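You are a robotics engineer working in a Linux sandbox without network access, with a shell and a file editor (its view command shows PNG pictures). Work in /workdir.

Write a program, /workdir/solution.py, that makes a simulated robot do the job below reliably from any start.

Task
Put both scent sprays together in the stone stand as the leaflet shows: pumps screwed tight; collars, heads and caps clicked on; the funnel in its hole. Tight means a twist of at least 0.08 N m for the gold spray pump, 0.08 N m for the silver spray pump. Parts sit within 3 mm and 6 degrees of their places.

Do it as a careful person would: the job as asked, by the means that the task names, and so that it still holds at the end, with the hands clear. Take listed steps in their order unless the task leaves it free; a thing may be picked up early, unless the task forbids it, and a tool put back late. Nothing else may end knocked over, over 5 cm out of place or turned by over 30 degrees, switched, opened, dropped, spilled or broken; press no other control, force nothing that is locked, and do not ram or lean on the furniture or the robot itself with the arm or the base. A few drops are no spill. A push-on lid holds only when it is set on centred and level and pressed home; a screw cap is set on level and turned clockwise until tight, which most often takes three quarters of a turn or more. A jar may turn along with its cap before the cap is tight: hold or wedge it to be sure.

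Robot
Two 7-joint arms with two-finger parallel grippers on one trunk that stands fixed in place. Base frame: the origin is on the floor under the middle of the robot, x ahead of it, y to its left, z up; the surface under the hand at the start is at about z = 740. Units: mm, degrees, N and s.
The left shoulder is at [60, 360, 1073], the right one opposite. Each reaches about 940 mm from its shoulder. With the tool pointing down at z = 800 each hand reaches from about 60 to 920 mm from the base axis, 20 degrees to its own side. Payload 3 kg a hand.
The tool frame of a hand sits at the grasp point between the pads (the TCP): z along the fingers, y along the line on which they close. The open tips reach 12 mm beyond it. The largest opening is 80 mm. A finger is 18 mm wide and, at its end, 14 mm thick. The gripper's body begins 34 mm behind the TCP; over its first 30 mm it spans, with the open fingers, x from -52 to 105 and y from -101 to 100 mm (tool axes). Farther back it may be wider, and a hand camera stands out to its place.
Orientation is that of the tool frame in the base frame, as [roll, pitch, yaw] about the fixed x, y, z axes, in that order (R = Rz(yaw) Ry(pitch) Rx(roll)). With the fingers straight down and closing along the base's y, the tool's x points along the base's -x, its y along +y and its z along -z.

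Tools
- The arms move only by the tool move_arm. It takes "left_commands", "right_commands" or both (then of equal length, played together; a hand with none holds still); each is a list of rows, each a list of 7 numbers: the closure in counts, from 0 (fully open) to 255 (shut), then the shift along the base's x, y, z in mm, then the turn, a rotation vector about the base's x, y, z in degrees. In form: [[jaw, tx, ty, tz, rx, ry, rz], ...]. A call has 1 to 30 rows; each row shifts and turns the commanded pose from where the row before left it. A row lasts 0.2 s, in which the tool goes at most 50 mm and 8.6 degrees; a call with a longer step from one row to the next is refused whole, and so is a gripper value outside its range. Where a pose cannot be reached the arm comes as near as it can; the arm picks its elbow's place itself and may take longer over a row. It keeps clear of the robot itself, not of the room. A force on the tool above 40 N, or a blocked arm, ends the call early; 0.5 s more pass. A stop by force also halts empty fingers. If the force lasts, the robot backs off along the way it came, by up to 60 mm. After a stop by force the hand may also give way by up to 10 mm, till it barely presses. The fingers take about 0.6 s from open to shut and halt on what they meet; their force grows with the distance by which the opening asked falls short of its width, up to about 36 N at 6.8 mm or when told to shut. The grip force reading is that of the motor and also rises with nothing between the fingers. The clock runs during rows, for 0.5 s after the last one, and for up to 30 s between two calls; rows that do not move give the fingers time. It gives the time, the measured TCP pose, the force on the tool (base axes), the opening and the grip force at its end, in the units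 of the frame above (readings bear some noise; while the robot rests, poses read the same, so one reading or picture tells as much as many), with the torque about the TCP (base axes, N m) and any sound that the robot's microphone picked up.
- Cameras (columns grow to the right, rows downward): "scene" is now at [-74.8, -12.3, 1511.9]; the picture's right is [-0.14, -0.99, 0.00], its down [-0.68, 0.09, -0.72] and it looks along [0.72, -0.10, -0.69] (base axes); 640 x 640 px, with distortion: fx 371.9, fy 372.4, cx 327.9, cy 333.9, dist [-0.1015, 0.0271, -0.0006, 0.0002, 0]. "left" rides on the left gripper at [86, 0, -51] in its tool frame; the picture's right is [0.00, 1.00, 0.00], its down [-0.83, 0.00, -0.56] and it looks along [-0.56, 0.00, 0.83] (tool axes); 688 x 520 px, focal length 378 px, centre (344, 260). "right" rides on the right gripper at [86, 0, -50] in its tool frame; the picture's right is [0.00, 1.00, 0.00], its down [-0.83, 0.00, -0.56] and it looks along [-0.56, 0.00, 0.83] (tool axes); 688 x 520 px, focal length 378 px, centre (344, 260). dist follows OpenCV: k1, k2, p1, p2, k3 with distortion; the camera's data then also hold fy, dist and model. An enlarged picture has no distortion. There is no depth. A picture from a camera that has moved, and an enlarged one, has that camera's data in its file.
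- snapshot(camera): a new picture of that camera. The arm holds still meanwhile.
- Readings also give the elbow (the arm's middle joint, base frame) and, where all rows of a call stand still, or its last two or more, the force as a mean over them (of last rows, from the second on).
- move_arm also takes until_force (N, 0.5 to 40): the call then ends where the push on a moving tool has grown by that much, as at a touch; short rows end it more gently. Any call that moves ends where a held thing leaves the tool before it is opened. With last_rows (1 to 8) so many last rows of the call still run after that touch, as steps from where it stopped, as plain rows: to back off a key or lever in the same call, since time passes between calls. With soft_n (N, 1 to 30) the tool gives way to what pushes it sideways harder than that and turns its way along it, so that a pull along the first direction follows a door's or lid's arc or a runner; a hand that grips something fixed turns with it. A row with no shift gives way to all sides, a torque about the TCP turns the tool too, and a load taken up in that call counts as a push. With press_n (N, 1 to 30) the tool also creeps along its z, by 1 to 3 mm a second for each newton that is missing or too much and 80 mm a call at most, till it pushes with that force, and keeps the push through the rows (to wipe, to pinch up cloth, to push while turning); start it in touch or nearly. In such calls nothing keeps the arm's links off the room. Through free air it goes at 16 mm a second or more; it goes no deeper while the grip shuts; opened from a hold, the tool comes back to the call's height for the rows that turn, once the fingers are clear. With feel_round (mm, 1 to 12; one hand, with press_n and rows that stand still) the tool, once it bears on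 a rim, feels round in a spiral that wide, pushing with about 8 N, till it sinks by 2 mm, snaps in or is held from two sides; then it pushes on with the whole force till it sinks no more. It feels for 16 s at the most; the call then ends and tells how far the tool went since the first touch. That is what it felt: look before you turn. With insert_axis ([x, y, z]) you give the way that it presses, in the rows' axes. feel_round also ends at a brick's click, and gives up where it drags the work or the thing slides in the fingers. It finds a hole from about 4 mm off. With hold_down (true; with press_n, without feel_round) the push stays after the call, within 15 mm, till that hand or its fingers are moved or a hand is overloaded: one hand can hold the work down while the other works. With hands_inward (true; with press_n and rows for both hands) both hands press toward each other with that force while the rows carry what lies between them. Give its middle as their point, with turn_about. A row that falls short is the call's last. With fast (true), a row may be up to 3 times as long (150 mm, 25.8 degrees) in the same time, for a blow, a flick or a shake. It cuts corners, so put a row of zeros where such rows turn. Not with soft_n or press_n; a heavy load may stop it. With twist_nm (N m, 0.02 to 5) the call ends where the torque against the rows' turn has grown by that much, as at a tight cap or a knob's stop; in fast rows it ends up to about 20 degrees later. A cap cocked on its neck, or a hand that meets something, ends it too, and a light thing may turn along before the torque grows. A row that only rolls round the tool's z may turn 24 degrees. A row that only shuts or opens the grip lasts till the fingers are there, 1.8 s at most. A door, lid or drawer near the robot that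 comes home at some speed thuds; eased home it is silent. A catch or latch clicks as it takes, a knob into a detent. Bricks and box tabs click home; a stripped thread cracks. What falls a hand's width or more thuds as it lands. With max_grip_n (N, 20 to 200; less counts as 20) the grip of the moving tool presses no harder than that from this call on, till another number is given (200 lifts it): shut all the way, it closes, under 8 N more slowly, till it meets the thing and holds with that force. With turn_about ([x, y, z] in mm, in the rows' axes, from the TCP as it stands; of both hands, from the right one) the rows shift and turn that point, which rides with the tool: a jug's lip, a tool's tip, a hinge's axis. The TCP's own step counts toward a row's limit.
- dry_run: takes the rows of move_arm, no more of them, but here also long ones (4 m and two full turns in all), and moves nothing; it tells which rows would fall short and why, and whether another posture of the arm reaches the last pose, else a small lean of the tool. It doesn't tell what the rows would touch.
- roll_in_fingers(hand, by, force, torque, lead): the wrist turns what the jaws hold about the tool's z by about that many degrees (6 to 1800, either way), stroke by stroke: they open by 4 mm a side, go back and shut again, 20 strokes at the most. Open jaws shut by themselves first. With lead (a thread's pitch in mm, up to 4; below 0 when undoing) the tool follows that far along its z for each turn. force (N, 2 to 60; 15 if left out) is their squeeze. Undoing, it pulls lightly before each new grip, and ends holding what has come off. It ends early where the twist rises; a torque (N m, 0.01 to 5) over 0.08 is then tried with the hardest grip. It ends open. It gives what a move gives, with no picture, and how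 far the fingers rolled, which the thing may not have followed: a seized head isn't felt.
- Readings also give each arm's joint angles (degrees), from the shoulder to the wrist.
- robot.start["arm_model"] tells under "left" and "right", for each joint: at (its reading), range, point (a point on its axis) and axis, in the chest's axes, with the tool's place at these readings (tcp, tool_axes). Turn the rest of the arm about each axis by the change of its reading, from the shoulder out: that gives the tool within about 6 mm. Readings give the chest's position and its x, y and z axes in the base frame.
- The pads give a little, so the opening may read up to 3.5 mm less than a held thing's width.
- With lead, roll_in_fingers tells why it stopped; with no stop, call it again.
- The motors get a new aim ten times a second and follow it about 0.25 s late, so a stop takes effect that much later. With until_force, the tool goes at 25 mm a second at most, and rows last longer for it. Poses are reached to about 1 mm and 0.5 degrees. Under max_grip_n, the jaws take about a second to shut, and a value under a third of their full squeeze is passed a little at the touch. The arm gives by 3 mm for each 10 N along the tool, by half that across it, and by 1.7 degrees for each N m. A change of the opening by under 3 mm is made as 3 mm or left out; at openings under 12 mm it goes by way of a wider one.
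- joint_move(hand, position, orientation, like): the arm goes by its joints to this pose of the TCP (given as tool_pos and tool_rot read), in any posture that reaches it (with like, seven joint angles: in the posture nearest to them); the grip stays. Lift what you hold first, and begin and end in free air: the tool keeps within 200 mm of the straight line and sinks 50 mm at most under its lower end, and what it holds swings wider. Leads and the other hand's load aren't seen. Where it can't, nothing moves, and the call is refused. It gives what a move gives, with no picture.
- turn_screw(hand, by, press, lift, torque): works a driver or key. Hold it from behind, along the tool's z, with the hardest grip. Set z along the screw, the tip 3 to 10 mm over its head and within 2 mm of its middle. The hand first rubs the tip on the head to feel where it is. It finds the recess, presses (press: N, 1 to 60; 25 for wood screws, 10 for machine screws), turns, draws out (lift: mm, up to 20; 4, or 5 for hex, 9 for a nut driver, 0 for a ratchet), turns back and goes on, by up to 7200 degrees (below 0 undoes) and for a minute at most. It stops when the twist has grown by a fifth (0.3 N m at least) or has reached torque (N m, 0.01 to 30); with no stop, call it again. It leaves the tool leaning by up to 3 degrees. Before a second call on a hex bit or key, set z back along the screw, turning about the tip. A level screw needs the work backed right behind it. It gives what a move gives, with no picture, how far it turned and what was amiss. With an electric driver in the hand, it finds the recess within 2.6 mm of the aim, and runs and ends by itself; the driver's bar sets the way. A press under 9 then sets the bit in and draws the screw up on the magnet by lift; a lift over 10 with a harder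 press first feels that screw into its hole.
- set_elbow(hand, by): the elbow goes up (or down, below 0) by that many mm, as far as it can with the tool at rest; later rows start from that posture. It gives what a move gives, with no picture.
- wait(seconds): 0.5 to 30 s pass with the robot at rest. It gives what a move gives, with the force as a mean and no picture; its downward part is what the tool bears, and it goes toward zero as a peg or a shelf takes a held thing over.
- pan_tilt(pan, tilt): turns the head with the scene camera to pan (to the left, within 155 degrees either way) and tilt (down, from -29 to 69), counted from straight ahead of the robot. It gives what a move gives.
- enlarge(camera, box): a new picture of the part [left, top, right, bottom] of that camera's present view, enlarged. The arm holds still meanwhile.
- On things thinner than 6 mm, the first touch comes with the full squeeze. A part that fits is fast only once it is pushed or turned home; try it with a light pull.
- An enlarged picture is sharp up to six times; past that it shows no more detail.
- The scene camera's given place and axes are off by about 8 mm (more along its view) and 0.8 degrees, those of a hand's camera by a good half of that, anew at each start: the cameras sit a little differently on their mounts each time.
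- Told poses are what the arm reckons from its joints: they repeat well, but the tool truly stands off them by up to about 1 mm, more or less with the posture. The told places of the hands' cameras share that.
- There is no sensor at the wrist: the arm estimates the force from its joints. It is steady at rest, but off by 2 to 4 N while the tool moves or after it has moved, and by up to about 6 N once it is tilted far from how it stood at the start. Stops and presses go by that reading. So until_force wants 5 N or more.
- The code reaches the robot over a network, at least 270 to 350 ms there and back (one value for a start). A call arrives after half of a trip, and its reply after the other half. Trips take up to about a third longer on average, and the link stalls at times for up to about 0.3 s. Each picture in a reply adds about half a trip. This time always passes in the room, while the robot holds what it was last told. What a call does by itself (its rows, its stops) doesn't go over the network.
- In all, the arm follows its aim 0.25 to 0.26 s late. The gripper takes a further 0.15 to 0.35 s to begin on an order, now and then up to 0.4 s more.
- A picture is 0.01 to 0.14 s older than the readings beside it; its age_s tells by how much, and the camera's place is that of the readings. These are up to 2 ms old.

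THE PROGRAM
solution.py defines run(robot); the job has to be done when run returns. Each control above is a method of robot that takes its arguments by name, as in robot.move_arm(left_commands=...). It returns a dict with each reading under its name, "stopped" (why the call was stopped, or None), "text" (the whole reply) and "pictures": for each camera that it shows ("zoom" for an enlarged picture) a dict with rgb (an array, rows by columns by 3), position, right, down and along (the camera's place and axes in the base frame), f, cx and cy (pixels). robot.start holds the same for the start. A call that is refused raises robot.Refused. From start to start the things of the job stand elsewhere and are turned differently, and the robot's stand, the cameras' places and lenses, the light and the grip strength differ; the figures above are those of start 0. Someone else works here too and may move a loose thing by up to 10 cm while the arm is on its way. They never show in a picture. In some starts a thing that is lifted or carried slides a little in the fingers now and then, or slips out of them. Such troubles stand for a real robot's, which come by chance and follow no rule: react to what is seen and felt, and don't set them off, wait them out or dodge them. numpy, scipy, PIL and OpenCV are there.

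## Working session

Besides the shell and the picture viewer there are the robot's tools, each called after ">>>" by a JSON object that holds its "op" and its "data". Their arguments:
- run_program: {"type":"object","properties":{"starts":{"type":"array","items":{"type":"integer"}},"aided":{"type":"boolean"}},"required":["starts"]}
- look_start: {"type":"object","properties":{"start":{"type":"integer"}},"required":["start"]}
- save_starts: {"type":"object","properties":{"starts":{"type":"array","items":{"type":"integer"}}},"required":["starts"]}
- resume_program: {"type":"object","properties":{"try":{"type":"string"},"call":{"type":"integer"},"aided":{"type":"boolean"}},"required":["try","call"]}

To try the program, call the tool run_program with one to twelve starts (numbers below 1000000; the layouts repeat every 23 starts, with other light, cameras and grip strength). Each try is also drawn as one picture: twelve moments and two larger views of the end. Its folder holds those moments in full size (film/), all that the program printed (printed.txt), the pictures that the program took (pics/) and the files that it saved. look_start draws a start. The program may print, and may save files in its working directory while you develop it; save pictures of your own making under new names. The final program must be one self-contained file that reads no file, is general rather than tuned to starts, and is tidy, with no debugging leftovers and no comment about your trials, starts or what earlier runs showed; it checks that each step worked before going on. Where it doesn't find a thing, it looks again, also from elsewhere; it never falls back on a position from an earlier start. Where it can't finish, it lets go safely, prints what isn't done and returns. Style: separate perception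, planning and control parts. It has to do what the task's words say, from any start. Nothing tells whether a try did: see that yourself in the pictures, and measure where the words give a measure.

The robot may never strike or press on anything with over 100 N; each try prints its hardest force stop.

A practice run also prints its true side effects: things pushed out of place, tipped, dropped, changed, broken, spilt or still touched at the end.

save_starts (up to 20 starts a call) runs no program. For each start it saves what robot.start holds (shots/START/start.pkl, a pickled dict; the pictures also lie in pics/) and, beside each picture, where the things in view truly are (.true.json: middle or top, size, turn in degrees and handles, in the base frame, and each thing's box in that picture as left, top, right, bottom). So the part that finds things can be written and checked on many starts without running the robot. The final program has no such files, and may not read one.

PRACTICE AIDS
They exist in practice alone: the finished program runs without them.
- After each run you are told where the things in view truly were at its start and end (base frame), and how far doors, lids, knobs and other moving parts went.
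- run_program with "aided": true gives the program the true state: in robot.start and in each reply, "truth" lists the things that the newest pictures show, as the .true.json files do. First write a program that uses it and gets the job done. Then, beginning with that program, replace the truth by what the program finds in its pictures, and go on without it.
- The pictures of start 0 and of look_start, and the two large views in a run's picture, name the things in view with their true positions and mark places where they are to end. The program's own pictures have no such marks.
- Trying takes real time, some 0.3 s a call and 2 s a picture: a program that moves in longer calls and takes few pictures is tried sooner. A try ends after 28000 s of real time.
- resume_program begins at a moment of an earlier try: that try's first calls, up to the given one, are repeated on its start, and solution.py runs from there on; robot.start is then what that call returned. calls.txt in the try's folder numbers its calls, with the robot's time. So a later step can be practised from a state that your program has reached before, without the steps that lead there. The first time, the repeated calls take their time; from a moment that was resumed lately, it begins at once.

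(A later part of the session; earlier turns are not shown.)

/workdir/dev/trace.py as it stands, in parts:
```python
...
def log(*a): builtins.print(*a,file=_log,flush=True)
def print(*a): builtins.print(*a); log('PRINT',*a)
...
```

```bash
cd /workdir && cat dev/trace.py ed.py lg.sh st.sh rv.py tmp/pl.py tmp/d3.py; ls; ls runs 2>/dev/null | tail -5
```

```text
# ---- dev tracing
import pickle, time, traceback, builtins, sys
_log=open('log.txt','w'); np.set_printoptions(precision=2,suppress=True,linewidth=200)
def log(*a): builtins.print(*a,file=_log,flush=True)
def print(*a): builtins.print(*a); log('PRINT',*a)
_NM={'gold spray pump':'gold pump','silver spray pump':'silver pump','gold spray head':'gold head','silver spray head':'silver head','red flacon cap':'red cap','blue flacon cap':'blue cap','little funnel':'funnel','scent spray leaflet':'leaflet'}
class Proxy:
    def __init__(s,r): s.r=r; s.start=r.start; s.Refused=r.Refused; s.n=0; s.truth={}; s.t=0
    def __getattr__(s,name):
        def f(**k):
            r=getattr(s.r,name)(**k); s.n+=1
            for t in r.get('truth') or []: s.truth[_NM.get(t['name'],t['name'])]=t
            if name=='dry_run':
                if 'every row is in reach' not in r: log('  dry_run FAIL',r['text'][:110].replace('\n',' '))
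            elif 'time' in r and name not in('snapshot','enlarge'):
                s.t=r['time']; h=[h for h in('left','right') if h+'_commands' in k or k.get('hand')==h][0]; rows=k.get(h+'_commands'); 
                std=('tool_pos','tool_rot','contact_force','moment','gripper_width','grip_force','joint angles','elbow','mean force','chest position','chest axes','pan, tilt','time','text','pictures','truth','stopped',' hand)',"tool's z of")
                log(f"  [{r['time']:.0f}] {name[:4]} {h[0]}",f"{len(rows)}x j{rows[-1][0]} {np.sum(rows,0)[1:].round(1).tolist()}" if rows else '',{a:b for a,b in k.items() if 'commands' not in a and a not in('insert_axis','hand')} or '',f"-> {r[h+'_tool_pos']} F{r[h+'_contact_force']} w{r[h+'_gripper_width']} q{[round(q) for q in r[h+'_joint angles']]}",'STOP '+str(r['stopped']).replace('the force on the tool changed by as much as was asked','UF').split('hand):')[-1].split('; the commanded')[0] if r['stopped'] else '',{a:b for a,b in r.items() if not a.endswith(std)} or '')
            return r
        return f
_views=[]; _job=None
def _pp(P): return f"{P[:3,3].round(1).tolist()} lean {lean_of(P):.1f} hd {heading(P[:3,2]) if 20<lean_of(P)<160 else heading(P[:3,0]):.1f}"
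def _tr(n):
    t=_job.arms[0].robot.truth.get(n); return f"T{t['centre'][:2]} {t['foot_top_z']} tilt{t['tilt']}" if t else ''
def _wrap(cls,name,show):
    old=getattr(cls,name) if cls else globals()[name]
    def f(*a,**k):
        t=time.process_time(); r=old(*a,**k); dt=time.process_time()-t
        try: m=show(r,*a,**k)
        except Exception as e: m=f'{name} showerr {e!r}'
        if m: log(m,f'({dt:.1f}s)' if dt>1 else '')
        return r
    if cls: setattr(cls,name,f)
    else: globals()[name]=f
def _announce(name):
    old=getattr(Job,name)
    def f(s,*a,**k):
        log('==',name,*[x.name if isinstance(x,Item) else x.side if isinstance(x,Arm) else round(x,1) if isinstance(x,(int,float)) else '' for x in a]); return old(s,*a,**k)
    setattr(Job,name,f)
for _n in('approach','deliver','line_up','click','tighten','set_down','inspect','find_stand'): _announce(_n)
def _keep(v,c,*a,**k):
    v.n=len(_views); W=c.world
    _views.append(dict(jpg=cv2.imencode('.jpg',v.rgb,[1,95])[1],f=v.focal,c=v.centre+.5,cam=v.camera,tint=v.table_tint,tool=c.arm.pose,opening=c.arm.opening,side=c.arm.side,t=c.arm.robot.t,
        world={i.name:(i.pose,getattr(i.carrier,'name',None) or getattr(i.carrier,'side',None)) for i in W.known()},truth=dict(c.arm.robot.truth),fits=[]))
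_wrap(Camera,'view',_keep)
_last=[0]
_es=edge_score
def edge_score(view,shape,place,tolerance=.3):
    s=_es(view,shape,place,tolerance); _last.append(s); return s
def _best(): m=max(_last[-2:]); return f'v{len(_views)-1} s{m:.2f}'
def _fit(n,P): _views[-1]['fits'].append((n,P))
def _rec(r,world,view,items,spot):
    if r[1]: _fit(r[1].name,r[2])
    return f" recog v{len(_views)-1} {[i.name for i in items]} a{spot.area:.0f} -> {r[0]:.2f} "+(f"{r[1].name} {_pp(r[2])} {_tr(r[1].name)}" if r[1] else '')
_wrap(None,'recognise',_rec)
_wrap(None,'camera_mount',lambda r,w,*a:f"calib {r[1]:.2f} {r[0][:3,3]-w.camera[:3,3]} {turn_between(w.camera,r[0])}")
_wrap(None,'find_leaflet',lambda r,*a:f"leaflet {r[0]:.2f} {_pp(r[1])} {_tr('leaflet')}")
_wrap(Camera,'is_gone',lambda r,c,v,i:f" GONE {i.name} v{v.n}" if r else None)
def _trk(r,c,i,*a):
    _fit(i.name,i.pose); return f" track {i.name} {_best()} moved {r if r is None else round(r,2)} {_pp(i.pose)} {_tr(i.name)}"
_wrap(Camera,'track',_trk)
def _sea(r,c,i,*a):
    for o in c.world.with_riders(c.world.stand):
        if o is not i: _fit(o.name,o.pose)
    return f" seat {_best()} {np.round(_last[-4:],2)} {r} goal {i.goal[:3,3]} miss {(i.pose-i.goal)[:3,3]} lean {lean_of(i.pose):.1f}"
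_wrap(Camera,'track_seat',_sea)
def _hld(r,c,i,*a):
    _fit(i.name,i.pose); g=Grip.of_held(i,0); return f" held {i.name} {_best()} {r} o{g.origin} slant {g.slant:.1f} spin {g.spin:.1f} {_tr(i.name)}"
_wrap(Camera,'measure_held',_hld)
def _std(r,c,i,*a):
    if r: _fit(i.name,i.pose)
    return f" seated {i.name} {_best()} {r} {np.round(i.off_seat(),2) if r else ''} {_tr(i.name)}"
_wrap(Camera,'measure_seated',_std)
_wrap(Job,'take',lambda r,j,p,m:f" taken o{p.offset[:3,3]}")
_wrap(Planner,'plan',lambda m,pl,p,*a,**k:f"plan {p.name}: "+(f"{m.arm.side} {m.aim} slant {m.grip.slant:.1f} o{m.grip.origin} c{m.grip.cost:.1f} start {None if m.start is None else m.start.round(1)} end {None if m.end is None else m.end.round(1)}" if m else 'NONE'))
_wrap(Arm,'screw',lambda r,a,*k:"   roll yaws "+str([(t['yaw'],t['foot_top_z']) for n,t in a.robot.truth.items() if 'pump' in n]))
def main(job): job.run()
def run(robot):
    global _job
    t=time.time()
    try: _job=Job(Proxy(robot)); main(_job)
    except BaseException: log(traceback.format_exc()); builtins.print(traceback.format_exc()[-300:])
    finally:
        log('END real',round(time.time()-t),'cpu',round(time.process_time()),'calls',_job.arms[0].robot.n,'views',len(_views)); pickle.dump(_views,open('views.pkl','wb'))
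def sub(f,old,new,count=1):
    p='/workdir/'+(f if '/' in f else 'src/'+f); s=open(p).read()
    assert old in s,('missing',f,old[:60]); open(p,'w').write(s.replace(old,new) if count==0 else s.replace(old,new,count))
def between(f,a,b,new):
    p='/workdir/'+(f if '/' in f else 'src/'+f); s=open(p).read()
    i=s.index(a); j=s.index(b,i+1) if b else len(s); open(p,'w').write(s[:i]+new+s[j:])
#!/bin/bash
# lg.sh [width] [run] [start]
if [ -n "$2" ]; then d=$(ls -d /workdir/runs/$(printf %03d $2)_start${3:-*} | tail -1); else d=$(ls -d /workdir/runs/* | tail -1); fi
sed -E "s/, /,/g; s/\{'until_force': 7\}/uf/; s/(-?[0-9]+)\.0([],])/\1\2/g; s/  +/ /g; s/ move / /; s/ tilt0//; s/stone stand/stand/" $d/log.txt | cut -c1-${1:-200}
#!/bin/bash
# st.sh RUN: one-screen digest of each start of a run
for d in /workdir/runs/$(printf %03d $1)_*; do echo "## $d"; grep -E "roll |PRINT|Error|END|stopover|away|join " $d/log.txt | sed -E "s/.*roll ([lr]).*'by': (-?[0-9]+).*-> \[[^,]*,[^,]*, ([0-9.]+)\].*w[0-9.]+ q\[[^]]*\] (STOP the [a-z]+)?.*rolled': (-?[0-9]+).*/R\1 \2>\5 z\3 \4/; s/STOP the //; s/^ *roll yaws //; s/ slant.*start/ /; s/.*join ([lr]).*/J\1/; s/, /,/g; s/  +/ /g" | cut -c1-${2:-130} | awk '/^R/{printf "%s ",$0; next} /^J/{printf "%s ",$0; next} {print}'; done
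# replay helpers for saved views
from dv import *
import sys,cv2
def rundir(d='-'):
    return sorted(glob.glob('/workdir/runs/*'))[-1] if d=='-' else sorted(glob.glob(f'/workdir/runs/{int(str(d).split(":")[0]):03d}_start'+(str(d).split(':')+['*'])[1]))[-1]
def load(d='-'): return pickle.load(open(rundir(d)+'/views.pkl','rb'))
class FakeArm:
    known,carrier=True,None
    def __init__(s,r): s.pose=r['tool']; s.opening=r['opening']; s.side=r['side']
    def rides_on(s,_): return False
    def hand(s): return [Thing(FINGER, s, p) for p in finger_poses(s.opening)] + [Thing(PALM, s, pose())]
def rebuild(r):
    W=World(); arm=FakeArm(r); by={i.name:i for i in W.items}
    for i in W.items:
        if i.name in r['world']:
            P,c=r['world'][i.name]; i.put(P, by[c] if c in by else (arm if c==r['side'] else None))
    rgb=cv2.imdecode(r['jpg'],1)
    v=View(dict(rgb=rgb,f=r['f'],cx=r['c'][0],cy=r['c'][1]),r['cam'],arm.hand()+W.known(),r['tint'])
    return W,by,arm,v
def sheet(V,idx,out='tmp/m.png',cols=4,w=450):
    ims=[]
    for k in idx:
        r=V[k]; W,by,arm,v=rebuild(r); fits=dict(r['fits'])
        for n,P in fits.items(): 
            if by[n].carrier is None or not by[n].known or 1: v.covers[by[n]]=P
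        im=None
        for n,P in fits.items():
            vv=v.without(by[n]); 
            if im is not None: vv.rgb=np.array(im)
            im=overlay(vv,[(by[n].shape,P)],f"{k} "+list(fits)[0])
        ims.append(im if im is not None else overlay(v,[],str(k)))
    mont(ims,out,cols,w)
if __name__=='__main__':
    V=load(sys.argv[1]); idx=[]
    for a in sys.argv[2].split(','):
        idx+=list(range(int(a.split('-')[0]),int(a.split('-')[-1])+1))
    sheet(V,[i for i in idx if i<len(V)],cols=int(sys.argv[3]) if len(sys.argv)>3 else 4,w=int(sys.argv[4]) if len(sys.argv)>4 else 450)
import sys,time; sys.path.insert(0,'/workdir')
from dv import *
NM={'gold spray pump':'gold pump','silver spray pump':'silver pump','gold spray head':'gold head','silver spray head':'silver head','red flacon cap':'red cap','blue flacon cap':'blue cap','little funnel':'funnel','scent spray leaflet':'leaflet'}
class R:
    Refused=KeyError
    def __init__(s,n): s.start=pickle.load(open(f'/workdir/shots/{n}/start.pkl','rb'))
    def dry_run(s,**k): return {'every row is in reach':1}
def setup(n):
    j=Job(R(n)); W=j.world; by={i.name:i for i in W.items}
    for name,t in truths(n).items(): by[NM.get(name,name)].put(true_pose(t))
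    if not W.leaflet.known: W.leaflet.put(pickle.load(open('/workdir/tmp/leaf.pkl','rb'))[n])
    f=by['funnel'].pose; W.rack.put(pose((f[0,3],f[1,3]+55,740),turn([0,0,90])))
    return j,W,by
def play(j,p):
    out=[]
    for k in range(5):
        m=j.planner.plan(p)
        if m is None: out.append('NONE'); break
        out.append(f"{m.arm.side[0]}{'' if m.aim=='seat' else ':'+m.aim}({m.start[4]:.0f},{m.end[4]:.0f})")
        if m.aim=='seat': break
        P=hand_pose(m.end)@inverse(hand_pose(m.start))@p.pose
        lean=min(p.kind.leans,key=lambda l:abs(l-lean_of(P))); hub=apply(P,(0,0,p.kind.hub))
        p.put(resting(p.kind,hub[:2],TABLE,heading(P[:3,2]) if 20<lean<160 else heading(P[:3,0]),90 if lean==80 else lean))
    return '>'.join(out)
if __name__=='__main__':
  for n in map(int,sys.argv[1:]):
    j,W,by=setup(n); t=time.time(); out=[]
    if not all(i.known for i in W.items): print(n,'missing',[i.name for i in W.items if not i.known]); continue
    for p in W.parts:
        out.append(play(j,p)); p.put(p.goal,p.base)
        if 'pump' in p.name:
            m=j.planner.plan(p); out[-1]+='+'+(f"{m.arm.side[0]}{m.grip.origin[2]:.0f}" if m else 'NONE')
    print(n,' '.join(out),f'{time.time()-t:.0f}s',flush=True)
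import sys,time; sys.path.insert(0,'/workdir')
from rv import *
class C: pass
for run in sys.argv[1:]:
    V=load(run); out=[]
    for k,r in enumerate(V):
        f=[(n,P) for n,P in r['fits'] if 'pump' in n and r['world'].get(n,(0,0))[1]==r['side']]
        if f and (run!='25:4' or k<70 or k>90):
            W,by,arm,v=rebuild(r); p=by[f[0][0]]; c=C(); c.arm=arm; t=r['truth'][p.name]; o=p.offset; res=[]
            for a,d in ((0,0),(7,2),(-7,-3)):
                p.offset=pose((d,0,0),turn([0,a,0]))@o; ok=Camera.measure_held(c,p,v); 
                res.append(f"{math.copysign(lean_of(p.pose),p.pose[:3,2]@arm.pose[:3,0]*-np.sign(arm.pose[2,0]+1e-9)):.1f}")
            m=apply(p.pose,(0,0,36.5))
            out.append(f"{k}:T{t['tilt']} {'/'.join(res)} s{edge_score(v.without(p),PUMP,p.pose):.2f} d{np.round(m-t['centre'],1).tolist()}")
    print(run,'\n  '+'\n  '.join(out[:3]+out[-5:-2] if run!='25:4' else out[5:]))
build.py
dev
dv.py
ed.py
lg.sh
lib.py
mk.sh
mont.py
pics
runs
rv.py
shots
show.py
solution.py
src
st.sh
start0
tmp
024_start3
025_start1
025_start2
025_start3
025_start4
```

```bash
cd /workdir && for s in 2 3 4; do ./lg.sh 170 25 $s | awk '/== deliver .* head/{p=1} /== approach/{p=0} p' | grep -E "press_n|uf|seated" | grep -vE "^ \[[0-9]+\] [lr] 1x" | sed -E 's/ q\[[^]]*\]//' | head -14; echo; done; grep -h "seated .* pump" runs/025*/log.txt runs/021*/log.txt | cut -c1-130; grep -h "^ seat " runs/025*/log.txt | sed -E 's/ goal.*//' | awk '{print $(NF-1)}' | tr -d ']' | sort -n | awk '{a[NR]=$1} END{print NR, a[1],a[2],a[3],a[4],a[5],a[6],a[7],a[8],a[10],a[15],a[20],a[int(NR/2)]}'
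```

```text
 [1074] l 3x j255 [0.9,1.2,-10.9,0.1,-0,-0] uf -> [369,10.6,852.6] F[-0.4,-0.1,0.8] w12.9 
 [1093] l 8x j255 [0,0,-11.9,0,0,0] uf -> [368.6,11.1,846.3] F[-0.4,0.1,-1] w12.9 STOP UF 
 [1095] l 8x j255 [0,0,0,0,0,0] {'press_n': 18} -> [368.9,11.1,843.6] F[-2.1,4.2,17.8] w12.9 
 [1098] l 8x j255 [0,0,0,0,0,0] {'press_n': 28} -> [369.2,10.6,840.7] F[-4.4,7.2,31.2] w12.9 {'heard': 'snap'}
 [1100] l 5x j255 [0,0,0,0,0,0] {'press_n': 2} -> [369,11.3,840.9] F[-0.5,-0.7,3.1] w12.9 
 seated gold head v107 s0.74 True [0.07 0.31 0.49] T[368,12] [827,843] 
 [1141] l 3x j255 [-0.5,0.7,-11.8,0.1,-0.1,0.3] uf -> [438.3,17.3,852.3] F[0.1,0.8,0.4] w12.9 
 [1155] l 8x j255 [0,0,-11.5,0,0,0] uf -> [438.6,16.4,845.9] F[-1,0.6,1.7] w12.9 STOP UF 
 [1158] l 8x j255 [0,0,0,0,0,0] {'press_n': 18} -> [439,16.4,843.2] F[-2.1,4.5,18.3] w12.9 
 [1160] l 8x j255 [0,0,0,0,0,0] {'press_n': 28} -> [439.5,16.2,840.4] F[-5.1,5.5,28.4] w12.9 {'heard': 'snap'}
 [1162] l 5x j255 [0,0,0,0,0,0] {'press_n': 2} -> [438.1,16.4,840.9] F[1.3,1.6,1.9] w12.9 
 seated silver head v120 s0.64 True [0.01 0.29 0.33] T[438,18] [827,843] 

 [647] l 3x j255 [-0.4,0.1,-11,0.1,0,0.1] uf -> [475.7,72.3,851.8] F[-0.4,-0.9,-0.5] w12.7 
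 [656] l 8x j255 [0,0,-11.5,0,0,0] uf -> [476.6,71,844.3] F[0.8,0,-2.4] w12.7 STOP UF 
 [659] l 8x j255 [0,0,0,0,0,0] {'press_n': 18} -> [477.3,71,839.6] F[-4.3,1.7,17.8] w12.7 {'heard': 'snap'}
 [660] l 5x j255 [0,0,0,0,0,0] {'press_n': 2} -> [477,71.1,839.7] F[-1.6,0.7,3.7] w12.7 
 seated gold head v99 s0.70 True [0.04 0.36 0.27] T[477,72] [827,843] 
 [689] l 3x j255 [-0,-0.8,-10.1,0.4,-0.2,-0.1] uf -> [535.9,109.7,855.7] F[1,-1.4,-0.1] w13.0 
 [700] l 9x j255 [0,0,-12.1,0,0,0] uf -> [535.5,109.2,848.1] F[-0.1,-1.1,1.2] w13.0 STOP UF 
 [702] l 8x j255 [0,0,0,0,0,0] {'press_n': 18} -> [536.3,108.3,843.6] F[-4.1,1.3,17.9] w13.0 {'heard': 'snap'}
 [704] l 5x j255 [0,0,0,0,0,0] {'press_n': 2} -> [535.9,109.2,843.5] F[-0.5,-1,4.8] w13.0 
 seated silver head v112 s0.69 True [0. 0.31 0.25] T[536,109] [827,843] 

 [1275] l 3x j255 [-0.2,1.3,-11.4,-0,-0.1,0.3] uf -> [450.9,-21.3,851.4] F[0.3,-0.3,2.3] w13.0 
 [1281] l 9x j255 [0,0,-12.9,0,0,0] uf -> [451.4,-20.5,844.8] F[1,-0.5,0.7] w13.0 STOP UF 
 [1283] l 8x j255 [0,0,0,0,0,0] {'press_n': 18} -> [451.7,-21,840.6] F[-3.2,1.9,17.6] w13.0 {'heard': 'snap'}
 [1285] l 5x j255 [0,0,0,0,0,0] {'press_n': 2} -> [451.5,-20.8,840.5] F[-1,-0.8,3.4] w13.0 
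 seated gold head v134 s0.72 True [0.08 0.41 0.32] T[451,-19] [827,843] 
 [1313] l 3x j255 [-0.9,-1.2,-10.9,-0.2,-0,-0.1] uf -> [453.4,48.6,852.8] F[-0.9,-2.8,2.2] w13.0 
 [1318] l 8x j255 [0,0,-11.9,0,0,0] uf -> [453.9,48.7,845.8] F[-0.1,-0.7,1.8] w12.8 STOP UF 
 [1321] l 8x j255 [0,0,0,0,0,0] {'press_n': 18} -> [454.1,48.1,842] F[-3.6,1.7,16.7] w12.8 {'heard': 'snap'}
 [1323] l 5x j255 [0,0,0,0,0,0] {'press_n': 2} -> [453.7,48.4,842.1] F[-0.6,-0.6,2] w12.8 
 seated silver head v144 s0.69 True [0.01 1.92 0.06] T[453,50] [828,845] tilt1 

 seated gold pump v54 s0.78 True [0.32 6.48 0.04] T[655.0, 117.0] [766.0, 839.0] tilt0 
 seated gold pump v55 s0.83 True [0.11 5.95 0.14] T[655.0, 117.0] [766.0, 839.0] tilt0 
 seated gold pump v56 s0.77 True [0.15 1.19 0.11] T[655.0, 117.0] [761.0, 834.0] tilt0 
 seated silver pump v73 s0.59 True [0.11 5.46 0.1 ] T[648.0, 48.0] [766.0, 839.0] tilt0 
 seated silver pump v74 s0.65 True [0.11 6.3  0.02] T[648.0, 48.0] [766.0, 839.0] tilt0 
 seated silver pump v75 s0.62 True [0.26 1.02 0.38] T[648.0, 47.0] [761.0, 834.0] tilt0 
 seated gold pump v44 s0.81 True [0.   5.55 0.22] T[368.0, 13.0] [766.0, 839.0] tilt0 
 seated gold pump v45 s0.82 True [0.34 6.09 0.29] T[368.0, 13.0] [766.0, 839.0] tilt0 
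 seated gold pump v46 s0.82 True [0.07 1.46 0.16] T[368.0, 13.0] [761.0, 834.0] tilt0 
 seated gold pump v47 s0.81 True [0.44 0.84 0.24] T[368.0, 13.0] [761.0, 834.0] tilt0 
 seated gold pump v48 s0.81 True [0.47 1.02 0.42] T[368.0, 13.0] [761.0, 834.0] tilt0 
 seated gold pump v49 s0.81 True [0.48 1.07 0.14] T[368.0, 13.0] [761.0, 834.0] tilt0 
 seated gold pump v50 s0.81 True [0.13 1.32 0.02] T[368.0, 13.0] [761.0, 834.0] tilt0 
 seated silver pump v69 s0.63 True [0.1  6.99 0.22] T[437.0, 18.0] [766.0, 839.0] tilt0 
 seated silver pump v70 s0.68 True [0.19 6.37 0.26] T[437.0, 18.0] [766.0, 839.0] tilt0 
 seated silver pump v71 s0.69 True [0.11 0.65 0.2 ] T[438.0, 19.0] [761.0, 834.0] tilt0 
 seated gold pump v47 s0.79 True [0.03 6.09 0.13] T[475.0, 74.0] [766.0, 839.0] tilt0 
 seated gold pump v48 s0.80 True [0.16 5.82 0.12] T[475.0, 74.0] [766.0, 839.0] tilt0 
 seated gold pump v49 s0.81 True [0.28 0.67 0.09] T[476.0, 73.0] [761.0, 834.0] tilt0 
 seated silver pump v62 s0.68 True [0.26 5.75 0.03] T[535.0, 110.0] [766.0, 839.0] tilt0 
 seated silver pump v63 s0.61 True [0.1  5.95 0.15] T[535.0, 110.0] [766.0, 839.0] tilt0 
 seated silver pump v64 s0.68 True [0.04 0.66 0.16] T[535.0, 109.0] [761.0, 834.0] tilt0 
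 seated gold pump v51 s0.83 True [0.   6.35 0.01] T[454.0, -13.0] [766.0, 839.0] tilt0 
 seated gold pump v52 s0.85 True [0.04 5.73 0.07] T[454.0, -13.0] [766.0, 839.0] tilt0 
 seated gold pump v53 s0.80 True [0.02 1.16 0.21] T[453.0, -13.0] [761.0, 834.0] tilt0 
 seated gold pump v54 s0.84 True [0.16 0.53 0.12] T[453.0, -13.0] [761.0, 834.0] tilt0 
 seated gold pump v55 s0.78 True [0.25 0.9  0.3 ] T[453.0, -13.0] [761.0, 834.0] tilt0 
 seated silver pump v99 s0.69 True [0.04 6.34 0.07] T[453.0, 50.0] [766.0, 839.0] tilt0 
 seated silver pump v100 s0.71 True [0.08 6.17 0.03] T[453.0, 50.0] [766.0, 839.0] tilt0 
 seated silver pump v101 s0.68 True [0.05 1.66 0.18] T[453.0, 51.0] [761.0, 834.0] tilt0 
 seated gold pump v48 s0.84 True [0.95 5.28 0.89] T[486.0, 84.0] [766.0, 839.0] tilt0 
 seated gold pump v49 s0.84 True [0.03 5.69 0.06] T[486.0, 84.0] [766.0, 839.0] tilt0 
 seated gold pump v50 s0.77 True [0.32 1.47 0.41] T[491.0, 86.0] [761.0, 834.0] tilt0 
 seated silver pump v60 s0.74 True [0.15 6.48 0.16] T[450.0, 143.0] [766.0, 839.0] tilt0 
 seated silver pump v61 s0.66 True [0.23 5.93 0.02] T[450.0, 143.0] [766.0, 839.0] tilt0 
 seated silver pump v62 s0.65 True [0.24 3.85 0.08] T[451.0, 143.0] [765.0, 838.0] tilt0 
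 seated silver pump v63 s0.66 True [0.3  4.68 0.08] T[451.0, 143.0] [765.0, 838.0] tilt0 
 seated silver pump v64 s0.60 True [0.13 1.34 0.09] T[451.0, 143.0] [762.0, 835.0] tilt0 
 seated gold pump v50 s0.78 True [0.42 6.33 0.15] T[655.0, 116.0] [766.0, 839.0] tilt0 
 seated gold pump v51 s0.81 True [0.41 5.58 0.39] T[655.0, 116.0] [766.0, 839.0] tilt0 
 seated gold pump v52 s0.76 True [0.04 2.08 0.15] T[655.0, 117.0] [763.0, 836.0] tilt0 
262            0.7
```

```bash
cd /workdir && python3 - <<'E'
import re,glob
rows=[]
for f in sorted(glob.glob('runs/02[1-5]*/log.txt')):
    ctx=''
    for l in open(f):
        if l.startswith('=='): ctx=l.strip()
        m=re.match(r' seat (v\d+) s\S+ \[([^\]]*)\] (\w+)',l)
        if m:
            s=[float(x) for x in m[2].split()]
            rows.append((max(s[2:]),max(s[:2]),f[5:15],m[1],ctx))
rows.sort()
for r in rows[:22]: print(r)
print(len(rows))
E
ls runs/025_start4; tail -5 runs/025_start4/printed.txt
```

```text
(0.0, 0.58, '021_start0', 'v122', '== inspect right red cap')
(0.0, 0.71, '025_start4', 'v153', '== inspect right red cap')
(0.0, 0.71, '025_start4', 'v170', '== inspect right blue cap')
(0.0, 0.72, '025_start2', 'v154', '== inspect right blue cap')
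(0.05, 0.45, '025_start1', 'v122', '== line_up left gold collar -0.0 18 0.5')
(0.06, 0.47, '025_start1', 'v186', '== line_up left gold collar -150.0 18 0.5')
(0.07, 0.47, '025_start1', 'v156', '== line_up left gold collar -180.0 18 0.5')
(0.07, 0.48, '025_start1', 'v139', '== line_up left gold collar 30.0 18 0.5')
(0.07, 0.49, '025_start1', 'v185', '== line_up left gold collar -150.0 18 0.5')
(0.08, 0.47, '025_start1', 'v157', '== line_up left gold collar -180.0 18 0.5')
(0.08, 0.51, '025_start1', 'v131', '== line_up left gold collar -150.0 18 0.5')
(0.09, 0.41, '025_start1', 'v121', '== line_up left gold collar -0.0 28 1.0')
(0.09, 0.45, '025_start1', 'v94', '== line_up left gold collar -90.0 18 0.5')
(0.09, 0.47, '025_start1', 'v93', '== line_up left gold collar -90.0 18 0.5')
(0.09, 0.51, '025_start1', 'v173', '== line_up left gold collar -120.0 28 1.0')
(0.09, 0.56, '025_start1', 'v174', '== line_up left gold collar -120.0 18 0.5')
(0.1, 0.41, '025_start1', 'v154', '== line_up left gold collar -180.0 28 1.0')
(0.1, 0.45, '025_start1', 'v95', '== line_up left gold collar -90.0 18 0.5')
(0.1, 0.46, '025_start1', 'v92', '== line_up left gold collar -90.0 18 0.5')
(0.11, 0.42, '025_start1', 'v155', '== line_up left gold collar -180.0 28 1.0')
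(0.11, 0.47, '025_start1', 'v183', '== line_up left gold collar -150.0 28 1.0')
(0.11, 0.52, '025_start1', 'v146', '== line_up left gold collar -60.0 28 1.0')
378
calls.txt
film
film.png
log.txt
pics
printed.txt
solution.py
views.pkl
silver pump: it doesn't go in
blue cap: it isn't between the fingers
Both sprays are put together.
```

```bash
cd /workdir && python3 - <<'E'
import re,glob
rows=[]
for f in sorted(glob.glob('runs/02[1-5]*/log.txt')):
    ctx=''
    if '025_start1' in f: continue
    for l in open(f):
        if l.startswith('=='): ctx=l.strip()
        m=re.match(r' seat (v\d+) s\S+ \[([^\]]*)\] (\w+)',l)
        if m:
            s=[float(x) for x in m[2].split()]
            rows.append((max(s[2:]),max(s[:2]),f[5:15],m[1],ctx))
rows.sort()
for r in rows[:26]: print(r)
print(len(rows))
E
./lg.sh 200 25 4 | awk '/== deliver .* silver head/{p=1} /== approach/{p=0} p' | sed -E 's/ q\[[^]]*\]//' | tail -12
```

```text
(0.0, 0.58, '021_start0', 'v122', '== inspect right red cap')
(0.0, 0.71, '025_start4', 'v153', '== inspect right red cap')
(0.0, 0.71, '025_start4', 'v170', '== inspect right blue cap')
(0.0, 0.72, '025_start2', 'v154', '== inspect right blue cap')
(0.24, 0.57, '025_start3', 'v76', '== line_up left gold collar -90.0 18 0.5')
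(0.41, 0.53, '023_start2', 'v71', '== line_up left silver pump -120.0 24 0.5')
(0.42, 0.52, '023_start2', 'v76', '== line_up left silver pump -120.0 24 0.5')
(0.42, 0.53, '023_start2', 'v75', '== line_up left silver pump -120.0 24 0.5')
(0.43, 0.51, '023_start2', 'v67', '== line_up left silver pump -120.0 24 0.5')
(0.43, 0.57, '024_start3', 'v47', '== line_up right gold pump 120.0 24 0.5')
(0.44, 0.57, '023_start2', 'v69', '== line_up left silver pump -120.0 24 0.5')
(0.44, 0.57, '023_start2', 'v70', '== line_up left silver pump -120.0 24 0.5')
(0.44, 0.61, '024_start3', 'v48', '== line_up right gold pump 120.0 24 0.5')
(0.44, 0.61, '024_start3', 'v51', '== line_up right gold pump 120.0 24 0.5')
(0.45, 0.51, '023_start2', 'v68', '== line_up left silver pump -120.0 24 0.5')
(0.45, 0.52, '023_start2', 'v74', '== line_up left silver pump -120.0 24 0.5')
(0.45, 0.53, '023_start2', 'v73', '== line_up left silver pump -120.0 24 0.5')
(0.45, 0.55, '023_start2', 'v72', '== line_up left silver pump -120.0 24 0.5')
(0.47, 0.63, '025_start3', 'v133', '== inspect right blue cap')
(0.48, 0.71, '025_start3', 'v88', '== inspect left silver collar')
(0.49, 0.64, '024_start3', 'v50', '== line_up right gold pump 120.0 24 0.5')
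(0.5, 0.64, '024_start3', 'v49', '== line_up right gold pump 120.0 24 0.5')
(0.52, 0.71, '025_start2', 'v142', '== inspect right red cap')
(0.54, 0.73, '025_start3', 'v77', '== inspect left gold collar')
(0.55, 0.56, '025_start3', 'v123', '== inspect right red cap')
(0.55, 0.6, '025_start2', 'v65', '== line_up left silver pump -120.0 24 0.5')
303
 [1315] l 1x j255 [0,-0.2,-2.7,0.3,-0.1,-0.1] uf -> [453.3,48.6,850.3] F[-0.1,-1.6,1.5] w13.0 
 held silver head v143 s0.63 True o[ 1.4 -0.11 11.98] slant -0.5 spin 0.0 T[453,49] [836,853] 
 seat v143 s0.66 [0.65 0.68 0.66 0.66] True goal [453.18 49.72 827.94] miss [-0. 0.32 10.38] lean 0.3 
 [1318] l 8x j255 [0,0,-11.9,0,0,0] uf -> [453.9,48.7,845.8] F[-0.1,-0.7,1.8] w12.8 STOP UF 
== click left silver head
 [1321] l 8x j255 [0,0,0,0,0,0] {'press_n': 18} -> [454.1,48.1,842] F[-3.6,1.7,16.7] w12.8 {'heard': 'snap'}
 [1323] l 5x j255 [0,0,0,0,0,0] {'press_n': 2} -> [453.7,48.4,842.1] F[-0.6,-0.6,2] w12.8 
 [1324] l 1x j182 [0,0,0,0,0,0] -> [453.7,48.4,842] F[0.6,-0.4,2.1] w22.9 
 [1326] l 4x j182 [0,0,24.2,0,0,0] -> [453.7,48.5,866.3] F[-0.9,-0.2,1.1] w22.9 
== inspect left silver head
 seat v144 s0.69 [0.7 0.7 0.69 0.69] True goal [453.54 49.83 828.16] miss [0.39 0.12 2.18] lean 0.3 
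 seated silver head v144 s0.69 True [0.01 1.92 0.06] T[453,50] [828,845] tilt1 
```

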